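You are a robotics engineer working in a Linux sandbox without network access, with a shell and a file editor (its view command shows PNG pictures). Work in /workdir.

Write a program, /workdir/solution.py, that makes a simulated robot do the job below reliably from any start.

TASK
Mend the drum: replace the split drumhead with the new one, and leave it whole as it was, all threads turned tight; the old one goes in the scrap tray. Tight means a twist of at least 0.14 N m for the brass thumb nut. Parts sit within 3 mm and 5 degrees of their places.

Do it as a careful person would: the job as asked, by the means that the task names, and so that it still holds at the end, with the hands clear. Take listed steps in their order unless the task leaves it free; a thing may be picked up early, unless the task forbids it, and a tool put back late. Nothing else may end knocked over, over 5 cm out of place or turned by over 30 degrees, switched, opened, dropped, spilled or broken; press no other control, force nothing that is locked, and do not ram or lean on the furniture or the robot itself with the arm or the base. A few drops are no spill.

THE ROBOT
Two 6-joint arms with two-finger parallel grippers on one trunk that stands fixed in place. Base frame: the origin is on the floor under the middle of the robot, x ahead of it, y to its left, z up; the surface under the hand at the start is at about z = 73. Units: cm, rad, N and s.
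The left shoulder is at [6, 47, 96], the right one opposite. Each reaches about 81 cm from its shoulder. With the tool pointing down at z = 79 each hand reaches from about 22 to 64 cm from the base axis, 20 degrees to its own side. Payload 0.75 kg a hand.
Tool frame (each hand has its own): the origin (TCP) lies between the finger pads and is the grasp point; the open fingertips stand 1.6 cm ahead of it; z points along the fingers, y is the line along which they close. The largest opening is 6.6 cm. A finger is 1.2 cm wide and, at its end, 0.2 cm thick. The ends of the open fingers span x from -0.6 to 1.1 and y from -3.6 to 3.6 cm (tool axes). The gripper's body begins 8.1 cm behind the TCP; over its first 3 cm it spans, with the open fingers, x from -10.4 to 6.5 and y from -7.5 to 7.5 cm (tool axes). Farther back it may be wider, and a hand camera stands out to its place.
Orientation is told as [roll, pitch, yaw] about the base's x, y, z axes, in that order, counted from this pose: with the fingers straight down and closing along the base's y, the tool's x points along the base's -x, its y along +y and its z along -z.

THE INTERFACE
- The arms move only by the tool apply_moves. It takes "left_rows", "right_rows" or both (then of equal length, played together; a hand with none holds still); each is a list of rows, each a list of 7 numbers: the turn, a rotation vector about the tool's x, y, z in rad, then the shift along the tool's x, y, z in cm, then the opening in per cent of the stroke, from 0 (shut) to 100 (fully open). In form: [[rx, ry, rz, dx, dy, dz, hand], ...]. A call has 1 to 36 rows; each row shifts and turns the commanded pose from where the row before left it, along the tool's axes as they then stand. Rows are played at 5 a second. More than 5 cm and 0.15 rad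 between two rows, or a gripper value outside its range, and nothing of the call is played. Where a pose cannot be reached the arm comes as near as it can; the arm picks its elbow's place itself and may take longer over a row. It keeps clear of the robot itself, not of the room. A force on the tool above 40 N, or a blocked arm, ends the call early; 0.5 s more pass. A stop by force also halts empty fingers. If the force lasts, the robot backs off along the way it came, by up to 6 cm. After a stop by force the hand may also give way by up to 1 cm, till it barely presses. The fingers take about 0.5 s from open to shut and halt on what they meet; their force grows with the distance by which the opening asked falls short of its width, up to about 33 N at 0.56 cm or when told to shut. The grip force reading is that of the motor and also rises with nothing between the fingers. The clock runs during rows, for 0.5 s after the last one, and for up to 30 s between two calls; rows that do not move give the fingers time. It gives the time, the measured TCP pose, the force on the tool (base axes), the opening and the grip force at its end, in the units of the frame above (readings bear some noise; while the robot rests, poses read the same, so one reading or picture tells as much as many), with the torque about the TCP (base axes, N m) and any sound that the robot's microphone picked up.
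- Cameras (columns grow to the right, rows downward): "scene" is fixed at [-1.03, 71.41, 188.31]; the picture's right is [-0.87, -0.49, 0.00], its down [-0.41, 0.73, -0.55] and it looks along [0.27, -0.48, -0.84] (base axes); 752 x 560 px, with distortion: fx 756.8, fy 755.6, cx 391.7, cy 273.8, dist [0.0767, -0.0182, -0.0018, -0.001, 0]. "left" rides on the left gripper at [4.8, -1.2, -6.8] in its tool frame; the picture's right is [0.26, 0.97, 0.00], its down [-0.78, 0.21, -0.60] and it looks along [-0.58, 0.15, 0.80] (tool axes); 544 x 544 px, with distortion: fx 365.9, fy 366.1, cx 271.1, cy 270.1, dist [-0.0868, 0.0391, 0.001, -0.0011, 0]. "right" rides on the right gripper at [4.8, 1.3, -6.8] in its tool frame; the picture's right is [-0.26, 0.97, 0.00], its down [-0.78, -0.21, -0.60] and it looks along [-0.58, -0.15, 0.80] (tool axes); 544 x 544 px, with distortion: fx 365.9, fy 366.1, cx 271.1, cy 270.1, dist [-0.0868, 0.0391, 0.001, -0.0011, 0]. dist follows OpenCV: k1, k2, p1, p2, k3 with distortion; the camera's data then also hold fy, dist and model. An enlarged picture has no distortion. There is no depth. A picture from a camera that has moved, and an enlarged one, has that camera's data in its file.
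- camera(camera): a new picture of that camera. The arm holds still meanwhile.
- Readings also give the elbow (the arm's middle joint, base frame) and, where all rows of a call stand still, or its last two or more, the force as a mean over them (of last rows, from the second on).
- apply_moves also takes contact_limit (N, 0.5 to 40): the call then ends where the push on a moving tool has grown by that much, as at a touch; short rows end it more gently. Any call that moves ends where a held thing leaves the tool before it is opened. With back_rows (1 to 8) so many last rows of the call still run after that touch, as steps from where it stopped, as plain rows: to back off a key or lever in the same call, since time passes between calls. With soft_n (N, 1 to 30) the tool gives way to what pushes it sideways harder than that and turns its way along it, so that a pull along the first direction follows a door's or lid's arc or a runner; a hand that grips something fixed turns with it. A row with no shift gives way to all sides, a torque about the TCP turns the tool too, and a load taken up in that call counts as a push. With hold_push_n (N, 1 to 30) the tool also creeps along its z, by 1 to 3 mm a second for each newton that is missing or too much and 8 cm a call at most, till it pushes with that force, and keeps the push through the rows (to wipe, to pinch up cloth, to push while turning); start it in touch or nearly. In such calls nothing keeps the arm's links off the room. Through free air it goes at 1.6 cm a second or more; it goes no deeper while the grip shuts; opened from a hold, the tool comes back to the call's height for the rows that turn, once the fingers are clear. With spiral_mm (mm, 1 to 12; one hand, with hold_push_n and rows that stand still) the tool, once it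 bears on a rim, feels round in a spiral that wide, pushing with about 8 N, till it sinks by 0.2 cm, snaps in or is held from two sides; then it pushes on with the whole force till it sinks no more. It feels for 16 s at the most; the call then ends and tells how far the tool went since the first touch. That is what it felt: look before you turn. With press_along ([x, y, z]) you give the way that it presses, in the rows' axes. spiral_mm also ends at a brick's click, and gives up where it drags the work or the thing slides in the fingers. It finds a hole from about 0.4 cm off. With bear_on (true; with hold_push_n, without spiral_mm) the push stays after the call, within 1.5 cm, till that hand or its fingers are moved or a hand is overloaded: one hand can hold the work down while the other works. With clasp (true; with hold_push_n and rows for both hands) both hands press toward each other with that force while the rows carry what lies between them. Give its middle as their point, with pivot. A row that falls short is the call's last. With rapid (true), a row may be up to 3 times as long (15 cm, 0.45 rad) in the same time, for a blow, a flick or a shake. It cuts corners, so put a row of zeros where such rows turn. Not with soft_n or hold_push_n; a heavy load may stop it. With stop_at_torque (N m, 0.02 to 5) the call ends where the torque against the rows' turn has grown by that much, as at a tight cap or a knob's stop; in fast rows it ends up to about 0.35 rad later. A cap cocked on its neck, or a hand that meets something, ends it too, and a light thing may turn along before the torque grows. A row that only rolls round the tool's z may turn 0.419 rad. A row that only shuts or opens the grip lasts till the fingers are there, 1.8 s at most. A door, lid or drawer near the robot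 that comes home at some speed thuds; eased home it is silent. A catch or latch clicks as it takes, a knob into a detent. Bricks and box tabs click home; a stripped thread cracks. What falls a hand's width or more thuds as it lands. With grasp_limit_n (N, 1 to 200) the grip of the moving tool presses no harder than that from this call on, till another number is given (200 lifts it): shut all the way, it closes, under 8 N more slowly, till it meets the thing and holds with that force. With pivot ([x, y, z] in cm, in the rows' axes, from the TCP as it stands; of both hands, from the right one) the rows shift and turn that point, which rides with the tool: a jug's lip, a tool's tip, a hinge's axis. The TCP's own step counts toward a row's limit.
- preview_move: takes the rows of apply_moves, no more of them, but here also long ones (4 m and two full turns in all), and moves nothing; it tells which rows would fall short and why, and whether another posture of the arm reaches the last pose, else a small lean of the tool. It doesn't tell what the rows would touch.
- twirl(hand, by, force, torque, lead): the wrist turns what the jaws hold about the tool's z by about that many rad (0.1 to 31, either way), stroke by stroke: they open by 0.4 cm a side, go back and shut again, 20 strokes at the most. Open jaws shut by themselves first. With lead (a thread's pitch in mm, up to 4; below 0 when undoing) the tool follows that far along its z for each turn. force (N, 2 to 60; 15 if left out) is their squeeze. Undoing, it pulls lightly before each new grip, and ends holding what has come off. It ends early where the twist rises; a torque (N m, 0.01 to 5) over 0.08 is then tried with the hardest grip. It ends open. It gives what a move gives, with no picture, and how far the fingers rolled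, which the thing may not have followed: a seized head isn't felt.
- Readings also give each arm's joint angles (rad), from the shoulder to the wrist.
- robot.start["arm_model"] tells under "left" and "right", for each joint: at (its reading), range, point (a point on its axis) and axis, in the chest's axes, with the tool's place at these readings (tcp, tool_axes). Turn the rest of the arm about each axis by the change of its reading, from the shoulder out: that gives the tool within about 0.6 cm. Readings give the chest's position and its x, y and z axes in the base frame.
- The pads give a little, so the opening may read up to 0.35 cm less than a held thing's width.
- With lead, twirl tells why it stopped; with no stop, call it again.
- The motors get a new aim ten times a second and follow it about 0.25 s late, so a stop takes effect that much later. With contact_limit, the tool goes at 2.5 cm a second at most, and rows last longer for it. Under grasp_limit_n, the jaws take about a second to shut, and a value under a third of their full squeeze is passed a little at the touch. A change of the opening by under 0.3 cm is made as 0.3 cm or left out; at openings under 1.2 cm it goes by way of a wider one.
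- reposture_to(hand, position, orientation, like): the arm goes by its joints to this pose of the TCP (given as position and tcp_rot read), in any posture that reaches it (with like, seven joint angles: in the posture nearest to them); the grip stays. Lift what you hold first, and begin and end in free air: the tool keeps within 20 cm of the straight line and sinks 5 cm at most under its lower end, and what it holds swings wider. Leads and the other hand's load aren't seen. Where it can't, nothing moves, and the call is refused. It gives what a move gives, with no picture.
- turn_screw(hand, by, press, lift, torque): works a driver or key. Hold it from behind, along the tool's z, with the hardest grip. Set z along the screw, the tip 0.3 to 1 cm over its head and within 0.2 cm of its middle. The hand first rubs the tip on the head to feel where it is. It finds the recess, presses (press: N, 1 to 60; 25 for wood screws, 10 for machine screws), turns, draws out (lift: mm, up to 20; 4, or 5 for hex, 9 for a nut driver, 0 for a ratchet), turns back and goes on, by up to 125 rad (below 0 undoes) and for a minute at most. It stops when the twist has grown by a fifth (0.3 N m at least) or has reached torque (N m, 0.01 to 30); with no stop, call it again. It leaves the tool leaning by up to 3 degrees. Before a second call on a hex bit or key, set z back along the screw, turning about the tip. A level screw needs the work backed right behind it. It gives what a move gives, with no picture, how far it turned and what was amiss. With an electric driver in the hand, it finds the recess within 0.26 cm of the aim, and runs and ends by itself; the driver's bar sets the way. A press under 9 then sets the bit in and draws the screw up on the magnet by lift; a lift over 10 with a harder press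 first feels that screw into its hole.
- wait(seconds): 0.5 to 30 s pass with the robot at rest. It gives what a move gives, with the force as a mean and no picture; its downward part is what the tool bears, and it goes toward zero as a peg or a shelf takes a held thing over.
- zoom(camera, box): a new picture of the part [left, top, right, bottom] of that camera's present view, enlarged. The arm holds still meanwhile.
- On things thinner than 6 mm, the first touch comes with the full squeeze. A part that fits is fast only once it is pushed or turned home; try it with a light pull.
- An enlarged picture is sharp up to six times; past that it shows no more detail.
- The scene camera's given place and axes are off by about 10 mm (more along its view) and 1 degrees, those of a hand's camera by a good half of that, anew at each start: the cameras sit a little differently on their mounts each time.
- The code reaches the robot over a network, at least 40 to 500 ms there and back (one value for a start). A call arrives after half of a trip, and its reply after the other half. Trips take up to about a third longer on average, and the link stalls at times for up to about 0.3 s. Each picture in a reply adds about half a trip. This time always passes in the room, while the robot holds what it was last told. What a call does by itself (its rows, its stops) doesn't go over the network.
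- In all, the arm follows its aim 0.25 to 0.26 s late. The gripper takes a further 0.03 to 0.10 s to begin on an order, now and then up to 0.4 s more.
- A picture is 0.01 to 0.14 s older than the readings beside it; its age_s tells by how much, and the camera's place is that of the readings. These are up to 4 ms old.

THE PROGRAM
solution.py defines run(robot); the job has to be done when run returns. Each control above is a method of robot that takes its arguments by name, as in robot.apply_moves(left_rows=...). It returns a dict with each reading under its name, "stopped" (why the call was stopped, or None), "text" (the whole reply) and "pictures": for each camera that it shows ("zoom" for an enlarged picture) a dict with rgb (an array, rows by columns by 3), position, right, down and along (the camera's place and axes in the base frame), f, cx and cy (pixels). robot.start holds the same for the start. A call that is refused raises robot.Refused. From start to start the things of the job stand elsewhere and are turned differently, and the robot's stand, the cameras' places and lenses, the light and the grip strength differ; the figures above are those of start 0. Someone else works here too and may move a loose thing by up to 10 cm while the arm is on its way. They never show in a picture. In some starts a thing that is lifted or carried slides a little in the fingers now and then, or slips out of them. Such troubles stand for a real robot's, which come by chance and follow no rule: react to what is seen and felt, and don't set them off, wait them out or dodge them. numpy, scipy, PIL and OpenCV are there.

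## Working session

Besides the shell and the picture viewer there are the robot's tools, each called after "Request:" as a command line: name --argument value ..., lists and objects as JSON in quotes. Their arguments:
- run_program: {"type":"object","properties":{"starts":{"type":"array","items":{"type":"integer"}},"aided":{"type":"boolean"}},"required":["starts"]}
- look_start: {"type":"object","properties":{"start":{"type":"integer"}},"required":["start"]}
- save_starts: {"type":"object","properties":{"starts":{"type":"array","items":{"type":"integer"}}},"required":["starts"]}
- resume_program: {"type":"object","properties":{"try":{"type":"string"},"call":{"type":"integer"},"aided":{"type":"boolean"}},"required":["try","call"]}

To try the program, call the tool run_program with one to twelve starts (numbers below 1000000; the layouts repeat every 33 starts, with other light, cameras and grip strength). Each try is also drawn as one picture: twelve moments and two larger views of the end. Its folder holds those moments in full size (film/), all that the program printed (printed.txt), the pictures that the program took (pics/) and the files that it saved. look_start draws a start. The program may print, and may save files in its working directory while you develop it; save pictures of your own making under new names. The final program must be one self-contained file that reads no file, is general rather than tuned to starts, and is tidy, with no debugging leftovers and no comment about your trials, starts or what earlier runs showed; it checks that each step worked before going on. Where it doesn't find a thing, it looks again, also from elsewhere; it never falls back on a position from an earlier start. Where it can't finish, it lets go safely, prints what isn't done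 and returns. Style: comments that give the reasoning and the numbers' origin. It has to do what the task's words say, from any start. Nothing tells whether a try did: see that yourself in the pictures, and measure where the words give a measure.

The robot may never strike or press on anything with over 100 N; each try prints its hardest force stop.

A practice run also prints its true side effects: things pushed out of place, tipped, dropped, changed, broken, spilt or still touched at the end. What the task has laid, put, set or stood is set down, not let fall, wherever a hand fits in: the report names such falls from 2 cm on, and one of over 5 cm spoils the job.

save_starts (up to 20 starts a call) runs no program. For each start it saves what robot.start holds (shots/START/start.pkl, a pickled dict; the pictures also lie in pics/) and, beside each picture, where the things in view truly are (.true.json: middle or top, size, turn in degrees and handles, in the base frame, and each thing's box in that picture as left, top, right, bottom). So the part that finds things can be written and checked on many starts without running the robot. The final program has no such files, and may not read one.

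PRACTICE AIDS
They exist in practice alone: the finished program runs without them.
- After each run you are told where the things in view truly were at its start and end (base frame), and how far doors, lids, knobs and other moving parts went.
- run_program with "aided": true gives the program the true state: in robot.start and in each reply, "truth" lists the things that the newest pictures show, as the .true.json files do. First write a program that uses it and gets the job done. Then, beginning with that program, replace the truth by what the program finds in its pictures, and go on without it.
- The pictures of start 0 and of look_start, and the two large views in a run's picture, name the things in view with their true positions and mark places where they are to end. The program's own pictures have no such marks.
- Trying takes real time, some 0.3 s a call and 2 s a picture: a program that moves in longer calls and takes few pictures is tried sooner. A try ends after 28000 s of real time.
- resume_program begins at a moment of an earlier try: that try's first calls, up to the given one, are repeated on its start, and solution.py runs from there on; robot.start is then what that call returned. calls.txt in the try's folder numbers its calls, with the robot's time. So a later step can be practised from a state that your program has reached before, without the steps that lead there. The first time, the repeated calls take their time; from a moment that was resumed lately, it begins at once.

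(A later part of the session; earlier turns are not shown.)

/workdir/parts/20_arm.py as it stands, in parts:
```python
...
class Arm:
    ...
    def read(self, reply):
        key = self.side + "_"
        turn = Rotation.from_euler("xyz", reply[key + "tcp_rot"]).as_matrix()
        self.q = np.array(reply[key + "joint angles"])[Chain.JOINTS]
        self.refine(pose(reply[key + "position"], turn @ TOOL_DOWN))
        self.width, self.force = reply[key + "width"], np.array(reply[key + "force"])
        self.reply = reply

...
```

```bash
cd /workdir && ls runs/056_start2 | head -30; cat dev/show.sh; cat dev/dbg.py | head -60
```

```text
calls.txt
ck0107.pkl
ck0194.pkl
ck0244.pkl
ck0335.pkl
ck0475.pkl
film
film.png
k001_drum.jpg
k001_drum.pkl
k002_close.jpg
k002_close.pkl
k003_close.jpg
k003_close.pkl
k004_close.jpg
k004_close.pkl
k005_close.jpg
k005_close.pkl
k006_close.jpg
k006_close.pkl
k007_close.jpg
k007_close.pkl
k008_close.jpg
k008_close.pkl
k009_close.jpg
k009_close.pkl
k010_close.jpg
k010_close.pkl
k011_close.jpg
k011_close.pkl
#!/bin/bash
# usage: show.sh run [extra grep -v pattern]
cut -c1-220 /workdir/runs/$1/log.txt | grep -v "^go\|None | stops so far\|settled${2:+\\|$2}" | sed 's/ drum hoop/ H/g; s/rum shell/S/g; s/ drumhead/D/g; s/  */ /g'


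import pickle, sys, time, os
np.set_printoptions(precision=3, suppress=True, linewidth=190)
class Rec:
    """Development wrapper: counts calls, keeps a log."""
    def __init__(s, robot, n=0):
        s._r, s.n, s.start, s.Refused = robot, n, robot.start, robot.Refused
        s.t = 0; s.truth = robot.start.get('truth')
    def __getattr__(s, name):
        f = getattr(s._r, name)
        def g(**k):
            r = f(**k); s.n += 1; s.t = r.get('time_s', s.t); s.truth = r.get('truth', s.truth)
            extra = [l for l in r['text'].split('\n') if not l.startswith(('time_s', 'left_', 'right_', 'chest', 'taken', 'stops so far')) and 'joints allow' not in l and 'times; it' not in l]
            if r['stopped'] or extra: LOG('   call', s.n, name, '|', r['stopped'], '|', ' / '.join(extra))
            return r
        return g
    def __getstate__(s): return {}
    def __setstate__(s, d): pass
def LOG(*a):
    with open('log.txt', 'a') as f: print(*a, file=f)
NP = [0]
def keep(shot, name, *draw):
    NP[0] += 1
    k = 1
    im = shot.rgb[:, :, ::-1].copy()
    for outline, T in draw:
        for u in edge_samples(shot, outline, T)[0]:
            im[int(round(u[1])), int(round(u[0]))] = (0, 255, 0)
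    name = name.replace(' ', '')
    cv2.imwrite(f'k{NP[0]:03d}_{name}.jpg', im, [cv2.IMWRITE_JPEG_QUALITY, 93])
    d = {a: b for a, b in shot.__dict__.items() if a not in ('light', 'warmth', 'planes')}
    pickle.dump((d, [T for _, T in draw]), open(f'k{NP[0]:03d}_{name}.pkl', 'wb'))
    with open('log.txt', 'a') as f: f.write(f'[{NP[0]}] ')
def things(robot, name):
    return [t for t in (robot.truth or []) if name in t['name']]
def brief(robot, *names):
    return ' ; '.join(f"{t['name'][-9:]} {t['centre']} y{t['yaw']} t{t['tilt']}" for n in names for t in things(robot, n) if 'centre' in t)
import types, base64, zlib
def _register():
    m = types.ModuleType(__name__); m.__dict__.update(globals()); sys.modules[__name__] = m
def near_truth(robot, name, T):
    t = [t for t in things(robot, name) if 'centre' in t]
    t = min(t, key=lambda t: norm(np.array(t['centre'][:2]) - T[:2, 3])) if t else None
    return t and f"{t['centre']} y{t['yaw']} t{t['tilt']}"
def checkpoint(job, note=''):
    _register(); robot = job.arms[0].robot
    replies = [a.reply for a in job.arms]
    for a in job.arms: a.reply = {k: v for k, v in a.reply.items() if k not in ('pictures', 'truth')}
    pickle.dump((job, robot.n), open(f'ck{robot.n:04d}.pkl', 'wb'))
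    LOG('== checkpoint', robot.n, 't', robot.t, note)
def restore(robot):
    _register()
    job, n = pickle.loads(zlib.decompress(base64.b64decode(CK)))
    robot = Rec(robot, n)
    for a in job.arms: a.robot = robot
    return job
def TRIM(side, *a):
    with open('trim.txt', 'a') as f: print(side, *np.round(np.concatenate(a) * 1000, 2), file=f)
def rel_yaw(arm):
```

```bash
cd /workdir && python3 - <<'E'
import re,glob,collections
st=collections.defaultdict(list)
for f in sorted(glob.glob('runs/056_start*/log.txt')):
    m=None
    for l in open(f):
        if 'METHOD' in l: m=int(l.split()[-1])
        if 'on stud' in l:
            h=re.search(r" h \[([^\]]*)\]",l).group(1).split()
            h=[float(x.strip(',')) for x in h]
            st[m].append(h); m=None
for m,v in st.items():
    print(m,len(v),'on',sum(h[2]<0.8 for h in v))
    print('  ',' '.join('%.2f/%.2f'%tuple(h[1:]) for h in v))
E
for s in 2 3 8 9; do echo == $s; dev/show.sh 056_start$s 'close\|seen' | grep -B14 -A3 'give up' | tail -n 18 | cut -c1-200; done
```

```text
3 19 on 19
   0.67/0.65 0.53/0.52 0.60/0.60 0.68/0.70 0.67/0.64 0.76/0.74 0.58/0.57 0.56/0.57 0.61/0.64 0.70/0.71 0.56/0.57 0.62/0.61 0.58/0.58 0.55/0.57 0.52/0.53 0.65/0.65 0.57/0.60 0.72/0.70 0.07/0.06
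0 23 on 8
   1.06/1.07 1.05/1.04 1.07/0.89 1.05/1.06 0.65/0.67 0.61/0.60 1.23/1.21 0.61/0.62 0.96/0.96 0.64/0.60 1.01/0.98 0.92/0.85 1.16/1.20 0.78/0.78 1.08/1.08 1.26/1.27 0.73/0.70 0.58/0.57 1.20/1.20 0.55/0.60 0.90/0.91 1.00/1.04 1.10/1.06
None 25 on 25
   0.63/0.61 0.72/0.70 0.74/0.69 0.71/0.70 0.69/0.69 0.58/0.56 0.73/0.73 0.76/0.75 0.64/0.65 0.65/0.55 0.55/0.57 0.57/0.54 0.70/0.72 0.68/0.69 0.76/0.71 0.73/0.73 0.62/0.60 0.63/0.65 0.61/0.62 0.62/0.63 0.70/0.69 0.54/0.57 0.62/0.64 0.61/0.64 0.71/0.70
2 25 on 12
   1.06/1.05 1.11/0.89 0.95/0.75 0.69/0.66 1.06/1.04 1.13/1.10 1.31/1.23 1.11/0.72 0.59/0.58 1.10/1.08 0.76/0.71 1.07/1.12 0.84/0.57 1.37/1.17 1.13/0.57 1.07/1.07 0.86/0.51 0.59/0.58 1.04/1.05 0.99/1.00 0.84/0.78 1.05/1.07 1.05/0.78 1.20/1.08 0.92/0.51
1 25 on 9
   1.05/1.06 0.93/0.64 1.04/1.00 0.79/0.75 1.16/1.11 0.80/0.67 1.29/1.27 1.08/1.09 1.17/1.14 1.23/1.04 1.08/1.08 0.97/0.73 1.03/1.03 1.08/1.09 1.06/0.72 0.84/0.78 1.09/1.08 0.77/0.76 1.16/1.13 1.06/1.06 1.07/1.04 1.05/0.48 1.20/1.19 1.27/1.31 0.68/0.68
== 2
fetched 2.05 [37.4, -31.8, 77.3] y-164.0 t1
[116] held 0.88 108 [0.096 0. 2.318] -> [ 0.1 -0.009 2.357]
[117] held 0.92 108 [ 0.1 -0.009 2.357] -> [ 0.081 -0.01 2.365]
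[118] ear 0.96 73 [-0.013 -0.096 -0.019 0. 0. 0.005]
[119] stud 0.86 28 [0.052 0.086 0. ]
METHOD 0
on stud right [0.012 0.074] [0.044 0.086] h [0.983 0.783 0.78 ] [ 0.081 -0.01 2.365] [42.5, -22.0, 80.3] y39.0 t0 [49.3, -14.1, 76.2] y-101.0 t0
[120] held 0.91 108 [ 0.081 -0.01 2.365] -> [ 0.085 -0.009 2.356]
[121] ear 0.96 72 [ 0.142 -0.12 -0.085 0. 0. -0.009]
[122] stud 0.96 28 [0.041 0.076 0. ]
METHOD 1
on stud right [-0.022 0.059] [-0.042 0.026] h [1.048 1.058 0.725] [ 0.085 -0.009 2.356] [41.9, -21.4, 80.2] y40.0 t1 [49.3, -14.1, 76.2] y-101.0 t0
 nut 4 0.82 90 lift 0.574 in tool [ 0.194 -0.428 2.711] [41.8, -21.5, 79.5] y43.0 t0 [49.3, -14.1, 76.2] y-101.0 t0
run 0.574 False 5.78 -0.08 2.08 [41.5, -21.1, 79.3] y71.0 t2 S [49.1, -14.4, 76.2] y-99.0 t0 ; H [49.1, -14.4, 79.0] y-99.0 t0
!! give up 4 3.07
[125] locate drum 0.83 468 [ 0.152 -0.242 -0.04 0.002 -0.003 0.083]
!! retrieve 4 [ 42.496 -22.378 78.812]
[126] locate drum 0.93 425 [-0.016 0.015 -0.044 0.003 -0.002 0. ]
== 3
[49] ear 1.0 73 [-0.036 0. 0.001 -0. -0. 0.02 ]
[50] stud 0.93 28 [0.036 0.029 0. ]
METHOD 0
on stud right [0.145 0.107] [-0.04 -0.023] h [1.198 1.079 1.077] [0.182 0.011 2.335] [48.0, -17.4, 80.5] y-166.0 t1 [58.3, -16.7, 76.2] y156.0 t0
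[51] held 0.9 108 [0.182 0.011 2.335] -> [0.214 0.013 2.305]
[52] ear 1.0 73 [ 0.032 0.043 -0.006 0. -0. 0.022]
[53] stud 0.96 28 [ 0.057 0.022 -0. ]
METHOD 1
on stud right [-0.007 0.027] [-0.015 -0.058] h [1.083 1.089 1.076] [0.214 0.013 2.305] [48.1, -17.1, 80.5] y-165.0 t2 [58.3, -16.7, 76.2] y156.0 t0
[54] held 0.83 108 [0.214 0.013 2.305] -> [0.268 0.012 2.237]
[55] ear 0.96 73 [-0.002 -0.016 -0.013 0. -0. 0.021]
[56] stud 0.93 28 [ 0.07 0.016 -0. ]
METHOD 2
on stud right [ 0.056 -0.05 ] [-0.005 -0.05 ] h [1.161 1.129 0.569] [0.268 0.012 2.237] [47.4, -17.1, 79.9] y-166.0 t3 [58.4, -16.7, 76.2] y156.0 t0
!! give up 5 3.08
[58] locate drum 0.78 446 [-0.054 0.114 0.033 0.005 0.001 0.011]
!! retrieve 5 [ 48.253 -17.987 78.93 ]
[59] locate drum 0.85 407 [ 0.009 -0.032 0.032 0.006 0.001 -0. ]
== 8
 nut 3 0.89 108 lift 0.634 in tool [0.039 0.031 2.342] [22.2, -30.3, 80.1] y139.0 t0 [30.3, -23.8, 76.2] y-51.0 t0
[32] pull [-0.065 -0. 1.195] gap 1.03 2.06 [22.3, -30.3, 81.3] y110.0 t1 S [30.3, -23.8, 76.2] y-51.0 t0
[33] held 0.87 108 [0.046 0. 2.342] -> [ 0.01 -0.009 2.26 ]
[34] held 0.92 108 [ 0.01 -0.009 2.26 ] -> [-0.022 -0.012 2.314]
set down [-0.003 0.043 -0.021] [0.5 0.1 4.8]
stood [ 45.869 -33.819 73. ] [46.5, -33.4, 74.2] y53.0 t0
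== checkpoint 184 t 354.4 parked
fetched 2.03 [46.4, -33.2, 75.6] y53.0 t3
[38] held 0.36 108 [0.103 0. 2.38 ] -> [0.255 0.102 2.685]
[39] held 0.69 108 [0.103 0. 2.38 ] -> [ 0.268 -0.001 3.659]
[40] ear 0.9 73 [-0.139 0.082 0.091 -0. -0. -0.001]
[41] stud 0.89 28 [-0.027 0.018 0. ]
on stud right [0.036 0.029] [0.071 0.279] h [0.712 0.712 0.702] [0.103 0. 2.38 ] [22.2, -30.5, 79.5] y34.0 t0 [29.6, -24.5, 76.2] y-49.0 t0
 call 208 apply_moves | stopped in row 4 (right hand): the arm was blocked (hand on something outside); the commanded pose is now the measured one | stopped in row 4 (right hand): the arm was blocked 
!! give up 3 3.15
 call 212 apply_moves | None | heard: thud, thud
[43] locate drum 0.72 419 [-2.563 -5.658 -0.101 -0.009 -0.009 -0.905]
!! retrieve 3 [ 21.199 -27.667 78.93 ]
== 9
[15] held 0.89 108 [0.116 0. 2.38 ] -> [0.154 0.007 2.253]
[16] held 0.93 108 [0.154 0.007 2.253] -> [0.141 0.002 2.283]
set down [-0.034 -0.087 0.124] [-10.4 -7.7 5.4]
stood [ 51.051 -19.977 73. ] [50.4, -20.0, 74.2] y-99.0 t0
== checkpoint 114 t 216.0 parked
fetched 2.05 [50.2, -20.0, 76.8] y-99.0 t1
[20] held 0.91 108 [ 0.077 -0. 2.353] -> [0.182 0.012 2.348]
[21] held 0.87 108 [0.182 0.012 2.348] -> [0.194 0.019 2.334]
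[22] ear 0.97 72 [ 0.045 -0.052 0.016 0. -0. -0.006]
[23] stud 0.93 28 [-0.022 -0.035 0. ]
 call 135 apply_moves | stopped in row 2 (right hand): it sank and bears again, or is held from two sides; the commanded pose is now the measured one | the right tool went since the first touch: [-0.1
METHOD 3
on stud right [-0.175 0.04 ] [-0.036 -0.192] h [1.337 0.075 0.063] [0.194 0.019 2.334] [47.1, -9.8, 79.5] y-92.0 t1 [39.9, -3.7, 76.2] y-135.0 t0
 nut 5 0.23 90 lift 0.088 in tool [-1.629 0.777 2.284] [46.5, -10.1, 79.5] y-94.0 t0 [39.4, -3.8, 76.2] y-137.0 t0
!! give up 5 3.13
[25] locate drum 0.88 426 [-0.06 -0.023 -0.074 0.002 -0.002 -0.007]
!! retrieve 5 [ 47.103 -11.476 78.93 ]
[26] locate drum 0.93 415 [ 0.017 0.022 -0.041 0.002 -0.003 -0.001]
```

```bash
cd /workdir && cat > dev/t22.py <<'E'
import re,glob,collections,math,sys
import numpy as np
for f in sorted(glob.glob('runs/%s_start*/log.txt'%sys.argv[1])):
    m=None; went=''
    L=open(f).read().split('\n')
    for i,l in enumerate(L):
        if 'METHOD' in l: m=int(l.split()[-1])
        if 'since the first touch' in l: went=re.search(r'\): (.*?); the comm',l).group(1)[:40]+' '+l.split('first touch:')[1][:30] if '); ' not in l else l[-60:]
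        if 'on stud' in l:
            h=[float(x) for x in re.search(r" h \[([^\]]*)\]",l).group(1).split()]
            t=re.findall(r'\[([-\d.]+), ([-\d.]+), ([-\d.]+)\] y([-\d.]+) t(\d+)',l)
            n,s=[np.array(x,float) for x in t[:2]]
            a=math.radians(s[3]+30); d=min(np.hypot(*(s[:2]+10.39*np.array([math.cos(a+k*math.pi/3),math.sin(a+k*math.pi/3)])-n[:2])) for k in range(6))
            gave=any('give up' in x for x in L[i:i+25] if True) and h[2]<0.8
            if (h[2]<0.8 and (m==3 or gave or d>0.25)): print(f.split('/')[1][4:],m,h,'off %.2f'%d,'z',n[2],'t',n[4],'GAVE' if gave else '',went)
            m=None; went=''
E
python3 dev/t22.py 056; grep -h "first touch" runs/056_start9/log.txt | head -2
```

```text
   call 135 apply_moves | stopped in row 2 (right hand): it sank and bears again, or is held from two sides; the commanded pose is now the measured one | the right tool went since the first touch: [-0.15, 0.88, -1.04] / stopped in row 2 (right hand): it sank and bears again, or is held from two sides; the commanded pose is now the measured oneTraceback (most recent call last):
  File "/workdir/dev/t22.py", line 8, in <module>
    if 'since the first touch' in l: went=re.search(r'\): (.*?); the comm',l).group(1)[:40]+' '+l.split('first touch:')[1][:30] if '); ' not in l else l[-60:]
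                                          ^^^^^^^^^^^^^^^^^^^^^^^^^^^^^^^^^^^^^^^^^
AttributeError: 'NoneType' object has no attribute 'group'
```

```bash
cd /workdir && python3 - <<'E'
s=open('dev/t22.py').read()
import re
i=s.index("        if 'since the first touch'"); j=s.index("        if 'on stud'")
s=s[:i]+"        if 'call' in l and 'row' in l and '(' in l and m is None and 'METHOD 3' in L[min(i+1,len(L)-1)]: went=l.split('hand):')[1][:28]+' '+(l.split('first touch:')[1][:22] if 'first touch:' in l else '')\n"+s[j:]
open('dev/t22.py','w').write(s)
E
python3 dev/t22.py 056
```

```text
start1 3 [1.135, 0.665, 0.649] off 0.11 z 80.1 t 0.0  
start1 3 [0.99, 0.527, 0.523] off 0.05 z 80.1 t 0.0  
start1 3 [1.013, 0.603, 0.601] off 0.02 z 80.1 t 0.0   it sank and bears again, or  [-0.43, 0.28, -0.43] 
start10 3 [1.166, 0.684, 0.705] off 0.01 z 80.1 t 0.0  
start10 3 [1.144, 0.669, 0.642] off 0.14 z 80.1 t 0.0  
start12 3 [1.243, 0.761, 0.736] off 0.14 z 80.1 t 0.0  
start12 3 [0.904, 0.584, 0.567] off 0.14 z 80.1 t 0.0  
start12 3 [1.018, 0.562, 0.567] off 0.05 z 80.1 t 0.0  
start13 2 [1.067, 0.844, 0.57] off 0.81 z 80.1 t 1.0 GAVE 
start2 3 [1.055, 0.608, 0.644] off 0.09 z 80.1 t 0.0 GAVE 
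start2 3 [0.794, 0.701, 0.713] off 0.07 z 80.1 t 0.0 GAVE 
start2 0 [0.983, 0.783, 0.78] off 0.06 z 80.3 t 0.0 GAVE 
start2 1 [1.048, 1.058, 0.725] off 0.80 z 80.2 t 1.0 GAVE 
start3 1 [1.018, 0.844, 0.782] off 0.01 z 80.3 t 3.0 GAVE 
start3 3 [1.06, 0.565, 0.572] off 0.01 z 80.1 t 0.0 GAVE 
start3 2 [1.161, 1.129, 0.569] off 0.96 z 79.9 t 3.0 GAVE 
start4 3 [0.997, 0.618, 0.609] off 0.09 z 80.1 t 0.0   it sank and bears again, or  [0.07, -0.15, -0.37] 
start4 2 [1.05, 0.864, 0.505] off 1.17 z 80.0 t 2.0 GAVE 
start5 3 [1.084, 0.58, 0.584] off 0.05 z 80.1 t 0.0  
start5 3 [1.185, 0.551, 0.568] off 0.01 z 80.1 t 0.0 GAVE  it sank and bears again, or  [-1.04, 0.62, -0.46] 
start5 3 [0.939, 0.516, 0.531] off 0.11 z 80.1 t 0.0  
start6 2 [1.141, 0.844, 0.778] off 0.95 z 80.2 t 2.0  
start6 3 [1.172, 0.645, 0.648] off 0.09 z 80.1 t 0.0  
start6 1 [1.311, 1.048, 0.48] off 0.92 z 79.7 t 1.0 GAVE 
start7 3 [0.997, 0.567, 0.599] off 0.08 z 80.1 t 0.0 GAVE 
start7 2 [1.105, 0.917, 0.509] off 0.95 z 80.0 t 1.0 GAVE 
start7 3 [1.177, 0.725, 0.699] off 0.09 z 80.1 t 0.0 GAVE 
start8 None [0.712, 0.712, 0.702] off 0.93 z 79.5 t 0.0 GAVE 
start9 3 [1.337, 0.075, 0.063] off 1.26 z 79.5 t 1.0 GAVE  it sank and bears again, or  [-0.15, 0.88, -1.04] 
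```

```bash
cd /workdir && grep -B1 -h "METHOD 3" runs/056_start*/log.txt | grep -v "METHOD\|^--" | cut -c1-330 | sed 's/stopped in row//; s/the commanded pose is now the measured one//g'; for s in 5 7; do echo == $s; dev/show.sh 056_start$s 'close\|seen' | grep -A12 'METHOD 3' | grep -B9 -A3 'give up' | cut -c1-200; done
```

```text
   call 134 apply_moves | None | the right tool went since the first touch: [0.05, 0.61, -0.47]
   call 419 apply_moves | None | the right tool went since the first touch: [-0.22, -0.44, -0.42]
   call 667 apply_moves |  2 (right hand): it sank and bears again, or is held from two sides;  | the right tool went since the first touch: [-0.43, 0.28, -0.43] / stopped in row 2 (right hand): it sank and bears again, or is held from two sides; the commanded pose is now t
   call 297 apply_moves | None | the right tool went since the first touch: [-0.41, 0.34, -0.46]
   call 773 apply_moves | None | the right tool went since the first touch: [-0.42, 0.23, -0.47]
   call 343 apply_moves | None | the left tool went since the first touch: [0.01, 0.12, -0.49]
   call 617 apply_moves | None | the right tool went since the first touch: [-0.1, 0.59, -0.06]
   call 785 apply_moves | None | the right tool went since the first touch: [-0.43, 0.28, -0.47]
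   call 210 apply_moves | None | the right tool went since the first touch: [-0.2, 0.65, -0.43]
   call 354 apply_moves | None | the right tool went since the first touch: [0.51, -1.03, -0.07]
   call 151 apply_moves | None | the right tool went since the first touch: [0.22, -0.77, -0.49]
   call 406 apply_moves |  2 (left hand): it sank and bears again, or is held from two sides;  | the left tool went since the first touch: [0.07, -0.15, -0.37] / stopped in row 2 (left hand): it sank and bears again, or is held from two sides; the commanded pose is now the 
   call 433 apply_moves | None | the left tool went since the first touch: [0.83, 0.1, -0.49]
   call 630 apply_moves |  2 (left hand): it sank and bears again, or is held from two sides;  | the left tool went since the first touch: [-1.04, 0.62, -0.46] / stopped in row 2 (left hand): it sank and bears again, or is held from two sides; the commanded pose is now the 
   call 771 apply_moves | None | the left tool went since the first touch: [-0.69, -0.02, -0.08]
   call 145 apply_moves | None | the right tool went since the first touch: [0.03, -0.26, -0.5]
   call 517 apply_moves | None | the left tool went since the first touch: [-1.33, -0.13, -0.47]
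   call 777 apply_moves | None | the right tool went since the first touch: [-0.03, -0.36, -0.46]
   call 135 apply_moves |  2 (right hand): it sank and bears again, or is held from two sides;  | the right tool went since the first touch: [-0.15, 0.88, -1.04] / stopped in row 2 (right hand): it sank and bears again, or is held from two sides; the commanded pose is now t
== 5
#### cycle 5 2 left 691.6
 nut 2 0.89 102 lift 0.023 in tool [0.548 0.218 2.938] [35.9, 7.9, 79.5] y-68.0 t0 [44.1, 1.5, 76.2] y-68.0 t0
 break 0.012 S [44.1, 1.5, 76.2] y-68.0 t0
 nut 2 0.93 103 lift 0.13 in tool [0.234 0.229 3.158] [35.6, 7.9, 79.6] y-97.0 t0 [43.9, 1.6, 76.2] y-67.0 t0
 nut 2 0.94 102 lift 0.235 in tool [0.34 0.166 2.79 ] [35.5, 7.8, 79.7] y-125.0 t0 [43.9, 1.7, 76.2] y-66.0 t0
 nut 2 0.92 108 lift 0.333 in tool [-0.01 -0.025 2.739] [35.6, 7.9, 79.8] y-154.0 t0 [43.9, 1.7, 76.2] y-67.0 t0
--
METHOD 3
on stud left [-0.039 -0.08 ] [-0.041 -0.096] h [1.185 0.551 0.568] [0.111 0.009 2.393] [34.7, 9.0, 80.1] y20.0 t0 [42.9, 2.6, 76.2] y-68.0 t0
!! give up 2 3.14
[146] locate drum 0.92 448 [-0.72 0.816 -0.061 0.001 -0.003 -0.014]
[147] locate drum 0.92 461 [ 0.028 -0.075 -0.05 0.001 -0.002 0.001]
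#### cycle 7 2 left 986.6
== 7
METHOD 3
on stud left [-0.057 0.07 ] [0.005 0.033] h [0.997 0.567 0.599] [0.023 0.007 2.604] [38.2, 5.4, 80.1] y114.0 t0 [42.3, -4.1, 76.2] y-37.0 t0
!! give up 2 3.15
[120] locate drum 0.93 472 [-0.01 0.619 -0.01 -0.002 -0.004 0.146]
[121] locate drum 0.94 471 [-0.007 0.039 -0.027 -0.001 -0.005 -0. ]
#### cycle 5 4 right 1012.0
--
 break 0.002 S [42.4, -4.1, 76.2] y-37.0 t0
 nut 4 0.94 108 lift 0.143 in tool [0.165 0.186 2.974] [36.2, -12.6, 79.6] y-70.0 t0 [42.3, -4.2, 76.2] y-36.0 t0
 nut 4 0.93 108 lift 0.247 in tool [0.069 0.013 3.064] [36.1, -12.6, 79.7] y-100.0 t0 [42.2, -4.2, 76.2] y-36.0 t0
 nut 4 0.92 109 lift 0.347 in tool [0.137 0.02 2.499] [36.1, -12.9, 79.8] y-131.0 t0 [42.0, -4.3, 76.2] y-35.0 t0
 nut 4 0.97 109 lift 0.446 in tool [0.055 0.059 2.82 ] [36.1, -13.1, 79.9] y-160.0 t0 [41.9, -4.4, 76.2] y-34.0 t0
 nut 4 0.94 109 lift 0.543 in tool [0.22 0.174 2.264] [36.3, -13.3, 80.0] y168.0 t0 [41.8, -4.4, 76.2] y-32.0 t0
--
METHOD 3
on stud right [-0.101 0. ] [-0.018 -0.032] h [1.177 0.725 0.699] [0.243 0.001 2.251] [40.2, -10.5, 80.1] y-119.0 t0 [45.7, -1.6, 76.2] y-32.0 t0
!! give up 4 3.12
[188] locate drum 0.9 453 [-2.215 -0.946 -0.003 0.001 0. 0.147]
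[189] locate drum 0.91 442 [ 0.006 -0.044 -0.029 -0. -0.004 0.001]
#### cycle 8 4 right 1471.8
!! give up 4 3.1
[192] locate drum 0.9 446 [ 0.024 0.078 -0.018 0. -0.002 0.002]
```

```bash
cd /workdir && grep -c "give up" runs/056_start*/log.txt; cat parts/55_loose.py
```

```text
runs/056_start1/log.txt:0
runs/056_start10/log.txt:0
runs/056_start12/log.txt:0
runs/056_start13/log.txt:1
runs/056_start2/log.txt:6
runs/056_start3/log.txt:3
runs/056_start4/log.txt:1
runs/056_start5/log.txt:1
runs/056_start6/log.txt:2
runs/056_start7/log.txt:4
runs/056_start8/log.txt:6
runs/056_start9/log.txt:1


# ---------------------------------------------------------------- nuts off their studs

NUT_OPEN = 3.1                                     # clears the nut's head by half a centimetre
KNURL = (NECK_H + NUT_H) / 2                       # the middle of a nut's head
NUT_GRIP = TIP + 0.85                              # how far the TCP stands over a held nut's foot
LIES_AT = (1.22, math.pi / 2)                      # a fallen nut rests on neck and head, or on its head
LEAN = 0.7                                         # the hand's body then just clears the table
NUT_PARTS = [np.array([heading(a) * r + UP * z for a in np.arange(16) * math.pi / 8 for z in zs])
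             for r, zs in ((NECK_R, (0, NECK_H)), (NUT_R, (NECK_H, NUT_H - 0.05)))]


def holds_nut(arm):
    return 1.85 < arm.width < 2.3


def nut_corners(T):
    return apply(T, np.vstack(NUT_PARTS))


def resting(p, tilt, yaw):
    """The pose of a nut that is tilted toward yaw and rests with its head's middle over p."""
    T = pose(R=rot(UP * yaw) @ rot([0, tilt, 0])) @ pose(-UP * KNURL)
    return shifted(T, p - UP * nut_corners(T)[:, 2].min())


def leaning(nut, yaw, lean, turn):
    """The tool pose that leans toward yaw and has the nut's head 5 mm behind its fingertips."""
    R = rot(UP * yaw) @ rot([0, lean, 0]) @ rot(UP * turn) @ TOOL_DOWN
    return pose(apply(nut, UP * KNURL), R) @ pose([-PAD_MIDDLE, 0, 0.5 - TIP])


def overlap(shot, patch, T):
    """Shift the nut at T level until its silhouette lies on the patch; returns the share that
    the two have in common, and the pose."""
    def middle(mask):
        m = cv2.moments(mask, True)
        return shot.on_plane(np.array([m["m10"], m["m01"]]) / (m["m00"] + 1e-9), apply(T, UP * KNURL)[2])[0]

    T = shifted(T, middle(patch) - apply(T, UP * KNURL))
    for _ in range(2):
        drawn = shot.covered(*(apply(T, part) for part in NUT_PARTS)) & (shot.hidden == 0)
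        T = shifted(T, (middle(patch) - middle(drawn)) * drawn.any())
    return (drawn & patch).sum() / (drawn | patch).sum(), T


class LooseNuts(Dragging):

    def __init__(self, robot):
        super().__init__(robot)
        self.parked = {}  # the nuts that stand on the table, by their studs

    @staticmethod
    def close_on_nut(arm, foot, force):
        """Shut the fingers on the nut whose foot is at that place; they centre it between them.
        They open again where they meet something else."""
        arm.nut = apply(inv(arm.T), foot) * [1, 0, 1]
        arm.hand(0, force)
        if holds_nut(arm):
            return True
        arm.hand(NUT_OPEN)
        return False

    @staticmethod
    def held_nut(arm, shot):
        """Whether the hand still holds its nut, and where. The shot must not have the fingers masked."""
        if not holds_nut(arm):
            arm.load = NOTHING
            return False
        nut = arm.T @ pose(arm.nut, TOOL_DOWN)
        found = search_edges([shot], NUT, nut, lattice((0.5, 0.04), (0.12, 0.04), (0.6, 0.04)))
        fit = fit_edges([shot], NUT, found, [0.5, 0.5, 0.5, 0.002, 0.002, 1e-4], (6, 4, 4))
        keep(shot, 'held', (NUT, fit.T)); LOG('held', round(fit.share, 2), fit.count, arm.nut, '->', apply(inv(arm.T), fit.T[:3, 3]))  #dbg
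        if fit.share > 0.7:
            arm.nut = apply(inv(arm.T), fit.T[:3, 3])
        arm.load = nut_corners(pose(arm.nut, TOOL_DOWN))
        return True

    def set_nut_down(self, arm, G):
        """The nut stands on a narrow neck and falls if the hand strains against it, so it is
        barely let touch, and the fingers open slowly."""
        arm.move(shifted(G, UP * 0.7), step=1.0)
        arm.move(shifted(G, -UP * 0.05), step=0.2)
        if arm.T[2, 3] > G[2, 3] + 0.15:
            arm.sink(arm.T[2, 3] - G[2, 3])
        LOG('set down', arm.T[:3, 3] - G[:3, 3], arm.force)  #dbg
        arm.wrist([[0.0] * 6 + [100 * width / STROKE] for width in (2.5, 2.5, 2.5, NUT_OPEN)])
        self.let_go(arm, NUT_OPEN)

    def upright_grip(self, arm, p):
        """The upright tool pose for a nut standing at p that leaves the hand most room, and that room."""
        def room(G):
            return min(self.bench.clearance(apply(G, GRIPPER)), 2.5)
        G = max((arm.upright(p + UP * NUT_GRIP, r) for r in (0, 0.8, -0.8, 1.6, -1.6, 2.4, -2.4)), key=room)
        return G, room(G)

    def note_parked(self, k, nut):
        self.parked[k] = nut
        self.bench.things.append(nut)

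    def park_nut(self, arm, k):
        """Stand the held nut, which is stud k's, on a free spot of the table."""
        grips = (self.upright_grip(arm, spot) for spot in self.free_spots(arm, arm.T[:3, 3], 4.2, 4.5, from_drum=7.5))
        G = next((G for G, room in grips if room > 1.5), None)
        if G is None:
            raise Trouble("there is no room on the table for a nut")
        self.go(arm, arm.posture(shifted(G, UP * 3)))
        if self.held_nut(arm, arm.picture()):
            nut = Thing(flat(G[0, 3], G[1, 3], TABLE), NUT_R, NUT_H)
            self.set_nut_down(arm, arm.plumb(nut.at) @ pose(-arm.nut))
            if self.close_look(arm.look(), nut, NUT, enough=0.75) is not None:
                LOG('stood', nut.at, near_truth(arm.robot, 'nut', nut.T))  #dbg
                self.note_parked(k, nut)
                return
        self.retrieve(k, arm.T[:3, 3])

    def fetch_nut(self, arm, k):
        """Pick stud k's nut off the table. Where that fails, it is looked for and stood up again."""
        nut = self.parked.pop(k)
        self.go(arm, arm.posture(shifted(self.upright_grip(arm, nut.at)[0], UP * 3.5)), NUT_OPEN)
        self.bench.things.remove(nut)
        if self.close_look(arm.look(), nut, NUT, enough=0.75) is not None:
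            G = arm.plumb(nut.at + UP * NUT_GRIP)
            arm.move(shifted(G, UP * 1.8), step=1.0)
            arm.settle(shifted(G, UP * 1.8), (0.25, 0.25, 0.5), tries=3)
            arm.move(G, step=0.6)
            T = self.close_look(arm.look(), nut, NUT, step=0.06, rise=0.15)
            if T is not None:
                arm.settle(arm.plumb(T[:3, 3] + UP * NUT_GRIP) @ pose([-0.14, 0, 0]), (0.08, 0.15, 0.17))
                self.close_on_nut(arm, T[:3, 3], HARD)
            arm.rise(3)
            LOG('fetched', arm.width, near_truth(arm.robot, 'nut', arm.T))  #dbg
            if self.held_nut(arm, arm.picture()):
                return True
        self.retrieve(k, nut.at)
        return False

    def strays(self, shot):
        """The patches in the shot that are nuts, but none of those accounted for; each with the
        place under it, on the table or on the drum's skin."""
        known = [nut.at for nut in self.parked.values()]
        known += [apply(self.drum.T, stud(k) + UP * (EAR_TOP + lift)) for k, lift in self.nuts.items()]
        rest = NUT_PARTS[0] * [REST_R / NECK_R, REST_R / NECK_R, REST_TOP / NECK_H] + [*self.new_head.at[:2], TABLE]
        explained = shot.covered(rest, *(p + NUT_PARTS[1] for p in known))  # the wooden rest has their colour
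        for patch in brass_patches(shot):
            if (patch & explained).sum() > 0.15 * patch.sum():
                continue
            share, T = overlap(shot, patch, flat(0, 0, TABLE + SKIN))
            if norm((T[:3, 3] - self.drum.at)[:2]) > HOOP_IN:
                share, T = overlap(shot, patch, flat(0, 0, TABLE))
            p = T[:3, 3]
            if share > 0.55 and self.bench.from_clutter(p) > 0 and min(a.distance(p) for a in self.arms) < REACH + 12:
                yield p, patch

    def spot_nut(self, near):
        """Look about `near`, then in a ring round it, for a stray nut; returns its place."""
        self.locate(self.drum, self.drum_shape, "drum")
        near = np.r_[near[:2], TABLE]
        for target in [near] + [near + heading(a) * 14 for a in np.arange(4) * math.pi / 2]:
            for arm in sorted(self.arms, key=lambda a: a.distance(target)):
                shot = self.view(arm, target, 36)
                places = [] if shot is None else [p for p, _ in self.strays(shot)]
                if shot is not None: keep(shot, 'spot'); LOG('spot', target, places)  #dbg
                if places:
                    return min(places, key=lambda p: norm(p - near))
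        raise Trouble("a nut has got lost")

    def see_nut(self, p):
        """How the stray nut at p rests, from two sides close by: its tilt, yaw and place, or None."""
        arm, views = min(self.arms, key=lambda a: a.distance(p)), []
        for yaw in (0.8, -0.8, 0.0, 1.6, -1.6):
            shots = (self.view(arm, p + UP, distance, yaw) for distance in (16, 21))
            shot = next((shot for shot in shots if shot is not None), None)
            found = [] if shot is None else [(q, patch) for q, patch in self.strays(shot) if norm(q - p) < 2.5]
            if found:
                p, patch = min(found, key=lambda f: norm(f[0] - p))
                views.append((shot, patch))
                keep(shot, 'stray')  #dbg
            if len(views) == 2:
                break
        else:
            return None
        options = []
        for tilt, yaw in [(0, 0), (math.pi, 0)] + [(t, y) for t in LIES_AT for y in np.arange(48) * math.pi / 24]:
            shares, poses = zip(*(overlap(shot, patch, resting(p, tilt, yaw)) for shot, patch in views))
            A, B = (apply(T, UP * KNURL)[:2] for T in poses)
            options.append((sum(shares) - 0.1 * norm(A - B), tilt, yaw, (*(A + B) / 2, p[2])))
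        LOG('see nut', [np.round(o[:3], 2) for o in options[:2]], np.round(max(options)[:3], 2), np.round(max(options)[3], 2), near_truth(arm.robot, 'nut', pose(p)))  #dbg
        _, tilt, yaw, p = max(options)
        return tilt, yaw, np.array(p)

    def way_down(self, arm, G):
        """The posture 5 cm over the tool pose G, or None where the hand has no room or reach there."""
        if self.bench.clearance(apply(G, GRIPPER)) < 0.6:
            return None
        return arm.through([shifted(G, UP * 5), G])

    def stray_grips(self, tilt, yaw, p):
        """The ways to grip a stray nut: first across its head, those ahead that allow most righting;
        for a lying one last from any side, which does only for laying it elsewhere."""
        def sides(arm):
            return arm.toward(p) + math.pi + np.array([0, 0.8, -0.8, 1.6, -1.6])

        arms = sorted(self.arms, key=lambda a: a.distance(p))
        leans = LEAN * np.array([1, 0.5, 0, -0.5, -1] if tilt else [0, 0.5, 1])
        options = [(arm, toward, lean) for lean in leans for arm in arms
                   for toward in ([yaw] if tilt in LIES_AT else sides(arm))]
        options += [(arm, toward, lean) for lean in (0, LEAN / 2, LEAN) for arm in arms for toward in sides(arm)]
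        for arm, toward, lean in options:
            for turn in (0, math.pi):
                G = leaning(resting(p, tilt, yaw), toward, lean, turn)
                tips = apply(G, [[PAD_MIDDLE, side * 2.2, TIP] for side in (1, -1)])
                if (p[2] > TABLE + 1 or self.bench.room(tips).min() > 0) and self.way_down(arm, G) is not None:
                    yield arm, toward, lean, turn

    def right_nut(self, tilt, yaw, p):
        """Take a stray nut with the hand leaning one way and set it down in the open with the hand
        leaning the other way. From within 0.36 rad of upright it rocks onto its foot; where that
        cannot be reached, it is laid so that it can next time. Returns where it is then."""
        arm, toward, lean, turn = next(self.stray_grips(tilt, yaw, p), [None] * 4)
        if arm is None:
            if self.drum.gap(p) > 8:
                raise Trouble("a stray nut cannot be gripped")
            self.shift_drum(shifted(self.drum.T, unit((self.drum.at - p) * [1, 1, 0]) * 6))
            return p
        nut = resting(p, tilt, yaw)
        self.go(arm, self.way_down(arm, leaning(nut, toward, lean, turn)), 3.6)
        shot = arm.look()
        for q, patch in self.strays(shot):
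            if norm(q - p) < 1.5:
                nut = overlap(shot, patch, nut)[1]
        G = leaning(nut, toward, lean, turn)
        arm.move(shifted(G, UP * 1.5), step=1.0)
        arm.move(G, step=0.4)
        arm.settle(G, (0.2, 0.3, 0.2), point=UP * TIP)
        if arm.hand(0, HARD) < NECK_R:
            arm.hand(NUT_OPEN)
        arm.rise(3)
        LOG('stray grip', arm.side, tilt, yaw, toward, lean, turn, arm.width, near_truth(arm.robot, 'nut', arm.T))  #dbg
        if arm.opening or arm.width < NECK_R:
            return p
        arm.load = nut_corners(inv(G) @ nut)
        least = max(tilt - lean - LEAN, 0.0)
        new_tilt = least if tilt not in LIES_AT or (toward == yaw and least < 0.25) else tilt
        for spot in self.free_spots(arm, arm.chain.shoulder + heading(0) * 36, 7, 7, from_drum=9)[::7]:
            for toward in arm.toward(spot) + np.array([1.57, -1.57, 2.4, -2.4]):
                G = leaning(resting(spot, new_tilt, toward), toward, lean + new_tilt - tilt, turn)
                later = [leaning(resting(spot, math.pi / 2, toward + a), toward + a, LEAN, 0) for a in (-0.2, 0.2)]
                if all(self.way_down(arm, T) is not None for T in [G] + later * (new_tilt > 0.25)):
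                    self.go(arm, self.way_down(arm, G))
                    LOG('stray carried', arm.width)  #dbg
                    self.set_nut_down(arm, G)
                    LOG('stray set', spot, new_tilt)  #dbg
                    return spot
        raise Trouble("there is no room on the table for a nut")

    def retrieve(self, k, near):
        """Find stud k's nut, which has slipped, fallen or been moved, and get it to stand in reach."""
        LOG('!! retrieve', k, near)  #dbg
        for _ in range(7):
            near = self.spot_nut(near)
            rest = self.see_nut(near)
            if rest is None:
                continue
            tilt, _, p = rest
            if (tilt == 0 and p[2] < TABLE + 1 and self.bench.room(p) > 2.5
                    and any(a.distance(p) < REACH - 1 and self.upright_grip(a, p)[1] > 1 for a in self.arms)):
                self.note_parked(k, Thing(flat(*p), NUT_R, NUT_H))
                return
            near = self.right_nut(*rest)
        raise Trouble("a stray nut could not be stood up")
```

```bash
cd /workdir && for s in 2 3 4 6 7 8 13; do echo "== $s"; dev/show.sh 056_start$s 'close\|seen\|locate\|checkpoint' | grep -B2 '!! give up\|!! retr' | grep -v '^--' | cut -c1-170; done; grep -h "fetched" runs/056_start*/log.txt | wc -l;  grep -h "pull" runs/056_start*/log.txt | awk '{for(i=1;i<=NF;i++) if($i=="gap") printf "%s ",$(i+1)}'; grep -h "back down" runs/056_start*/log.txt | cut -c10-16 | tr '\n' ' '
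```

```text
== 2
METHOD 3
on stud right [ 0.068 -0.004] [ 0.103 -0.06 ] h [1.055 0.608 0.644] [ 0.105 -0.017 2.306] [36.3, -9.8, 80.1] y-171.0 t0 [45.6, -14.6, 76.2] y-117.0 t0
!! give up 3 3.14
METHOD 3
on stud right [ 0.036 -0.057] [0.027 0.127] h [0.794 0.701 0.713] [0.261 0.011 2.45 ] [37.8, -11.8, 80.1] y16.0 t0 [47.9, -14.2, 76.2] y-103.0 t0
!! give up 3 3.07
 nut 3 0.96 108 lift 0.601 in tool [ 0.054 -0.011 2.426] [37.7, -12.5, 80.1] y29.0 t0 [48.0, -14.0, 76.2] y-98.0 t0
 call 375 apply_moves | stopped in row 15 (right hand): the held thing left the tool; the commanded pose is now the measured one | stopped in row 15 (right hand): the hel
!! give up 3 0.0
 nut 4 0.91 108 lift 0.09 in tool [0.276 0.196 2.906] [43.4, -21.5, 79.6] y-140.0 t0 [50.0, -13.4, 76.2] y-99.0 t0
 nut 4 0.92 109 lift 0.18 in tool [ 0.038 -0.015 2.801] [43.2, -21.6, 79.7] y-169.0 t0 [49.8, -13.5, 76.2] y-99.0 t0
!! give up 4 3.07
 nut 4 0.91 109 lift 0.453 in tool [-0.051 -0.055 2.612] [42.9, -21.9, 80.0] y99.0 t0 [49.5, -13.9, 76.2] y-99.0 t0
 nut 4 0.94 109 lift 0.544 in tool [-0.027 0.073 2.525] [42.9, -21.9, 80.1] y70.0 t0 [49.5, -13.9, 76.2] y-100.0 t0
!! give up 4 3.07
 nut 4 0.82 90 lift 0.574 in tool [ 0.194 -0.428 2.711] [41.8, -21.5, 79.5] y43.0 t0 [49.3, -14.1, 76.2] y-101.0 t0
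run 0.574 False 5.78 -0.08 2.08 [41.5, -21.1, 79.3] y71.0 t2 S [49.1, -14.4, 76.2] y-99.0 t0 ; H [49.1, -14.4, 79.0] y-99.0 t0
!! give up 4 3.07
!! retrieve 4 [ 42.496 -22.378 78.812]
== 3
on stud right [-0.091 0.104] [0.084 0.062] h [1.06 0.565 0.572] [0.26 0.01 2.292] [49.7, -16.8, 80.1] y-44.0 t0 [43.6, -8.4, 76.2] y-84.0 t0
 nut 5 0.29 109 lift 1.064 in tool [-0.243 0.278 1.357] [49.1, -16.8, 80.1] y-39.0 t0 [42.6, -8.6, 76.2] y-82.0 t0
!! give up 5 3.12
#### cycle 1 5 right 327.8
 nut 5 0.93 109 lift 0.591 in tool [-0.146 -0.039 2.527] [49.0, -16.8, 80.1] y-39.0 t0 [42.6, -8.6, 76.2] y-82.0 t0
!! give up 5 1.38
METHOD 2
on stud right [ 0.056 -0.05 ] [-0.005 -0.05 ] h [1.161 1.129 0.569] [0.268 0.012 2.237] [47.4, -17.1, 79.9] y-166.0 t3 [58.4, -16.7, 76.2] y156.0 t0
!! give up 5 3.08
!! retrieve 5 [ 48.253 -17.987 78.93 ]
== 4
on stud right [-0.054 0.056] [-0.034 -0.024] h [1.05 0.864 0.505] [ 0.148 -0.025 2.352] [32.5, -19.5, 80.0] y9.0 t2 [36.0, -9.5, 76.2] y-73.0 t0
 call 648 apply_moves | None | heard: thud, thud
!! give up 4 3.04
!! retrieve 4 [ 32.932 -20.072 78.93 ]
== 6
on stud right [-0.056 0.033] [ 0.08 -0.155] h [1.311 1.048 0.48 ] [0.417 0.016 2.167] [48.8, -13.6, 79.7] y-43.0 t1 [39.0, -11.8, 76.2] y-105.0 t0
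 nut 0 0.38 85 lift 0.299 in tool [-0.384 0.698 1.941] [48.3, -14.0, 79.5] y-45.0 t0 [38.6, -11.9, 76.2] y-107.0 t0
!! give up 0 3.07
#### cycle 2 0 right 471.3
 nut 0 0.2 108 lift 0.292 in tool [0.031 0.15 2.552] [46.1, -4.8, 79.5] y-107.0 t0 [38.6, -11.9, 76.2] y-107.0 t0
!! give up 0 3.07
!! retrieve 0 [ 48.762 -14.532 78.93 ]
== 7
METHOD 3
on stud left [-0.057 0.07 ] [0.005 0.033] h [0.997 0.567 0.599] [0.023 0.007 2.604] [38.2, 5.4, 80.1] y114.0 t0 [42.3, -4.1, 76.2] y-37.0 t0
!! give up 2 3.15
METHOD 2
on stud right [-0.079 0.034] [-0.049 -0.028] h [1.105 0.917 0.509] [ 0.265 -0.005 2.441] [35.8, -14.0, 80.0] y136.0 t1 [41.7, -5.3, 76.2] y-29.0 t0
!! give up 4 3.15
!! retrieve 4 [ 36.986 -14.228 78.93 ]
METHOD 3
on stud right [-0.101 0. ] [-0.018 -0.032] h [1.177 0.725 0.699] [0.243 0.001 2.251] [40.2, -10.5, 80.1] y-119.0 t0 [45.7, -1.6, 76.2] y-32.0 t0
!! give up 4 3.12
#### cycle 8 4 right 1471.8
!! give up 4 3.1
== 8
 nut 0 0.77 108 lift 0.05 in tool [ 0.214 -0.061 3.679] [48.8, -11.1, 79.5] y-63.0 t0 [39.5, -15.7, 76.2] y-63.0 t0
 call 57 apply_moves | stopped in row 10 (right hand): the held thing left the tool; the commanded pose is now the measured one | stopped in row 10 (right hand): the held
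!! give up 0 0.0
 nut 0 0.86 109 lift 0.067 in tool [0.259 0.008 2.987] [47.3, -12.4, 79.5] y-61.0 t0 [38.1, -17.2, 76.2] y-62.0 t0
 call 73 apply_moves | stopped in row 8 (right hand): the held thing left the tool; the commanded pose is now the measured one | stopped in row 8 (right hand): the held t
!! give up 0 0.0
 nut 0 0.86 109 lift 0.08 in tool [0.131 0.013 3.176] [45.2, -13.7, 79.5] y-59.0 t0 [36.2, -18.8, 76.2] y-60.0 t0
 call 91 apply_moves | stopped in row 8 (right hand): the held thing left the tool; the commanded pose is now the measured one | stopped in row 8 (right hand): the held t
!! give up 0 0.0
 nut 0 0.91 109 lift 0.085 in tool [ 0.235 -0.139 2.983] [43.2, -15.0, 79.5] y-57.0 t0 [34.4, -20.4, 76.2] y-59.0 t0
 call 107 apply_moves | stopped in row 8 (right hand): the held thing left the tool; the commanded pose is now the measured one | stopped in row 8 (right hand): the held 
!! give up 0 0.0
 nut 0 0.93 108 lift 0.09 in tool [ 0.285 -0.038 3.011] [41.3, -16.3, 79.5] y-54.0 t0 [32.6, -22.0, 76.2] y-57.0 t0
 call 123 apply_moves | stopped in row 8 (right hand): the held thing left the tool; the commanded pose is now the measured one | stopped in row 8 (right hand): the held 
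!! give up 0 0.0
on stud right [0.036 0.029] [0.071 0.279] h [0.712 0.712 0.702] [0.103 0. 2.38 ] [22.2, -30.5, 79.5] y34.0 t0 [29.6, -24.5, 76.2] y-49.0 t0
 call 208 apply_moves | stopped in row 4 (right hand): the arm was blocked (hand on something outside); the commanded pose is now the measured one | stopped in row 4 (rig
!! give up 3 3.15
 call 212 apply_moves | None | heard: thud, thud
!! retrieve 3 [ 21.199 -27.667 78.93 ]
== 13
 nut 4 0.9 93 lift 0.58 in tool [ 0.207 -0.39 2.721] [40.0, -20.8, 79.5] y125.0 t0 [45.7, -12.7, 76.2] y-90.0 t0
run 0.58 False 5.78 0.0 1.83 [39.0, -19.2, 79.2] y158.0 t9 S [46.2, -12.6, 76.2] y-91.0 t0 ; H [46.2, -12.6, 79.0] y-91.0 t0
!! give up 4 1.83
!! retrieve 4 [ 42.03 -20.889 78.819]
69
0.51 0.31 1.98 1.27 0.69 0.76 0.74 0.68 0.71 1.29 0.58 0.45 0.4 2.2 0.39 2.22 0.51 0.84 0.78 1.14 1.03 0.9 0.7 1.17 0.42 2.16 0.81 1.04 1.02 1.02 0.76 0.64 0.28 1.81 0.35 2.36 0.49 0.54 0.93 0.61 0.84 1.27 0.64 1.13 0.5 0.31 1.53 1.44 0.75 0.85 1.6 1.57 0.74 1.19 1.04 0.79 0.89 0.84 0.64 1.01 0.66 1.01 0.75 0.76 0.81 0.92 0.31 1.97 0.32 1.9 0.65 0.51 0.35 1.63 0.81 1.05 1.03 0.37 1.7 
```

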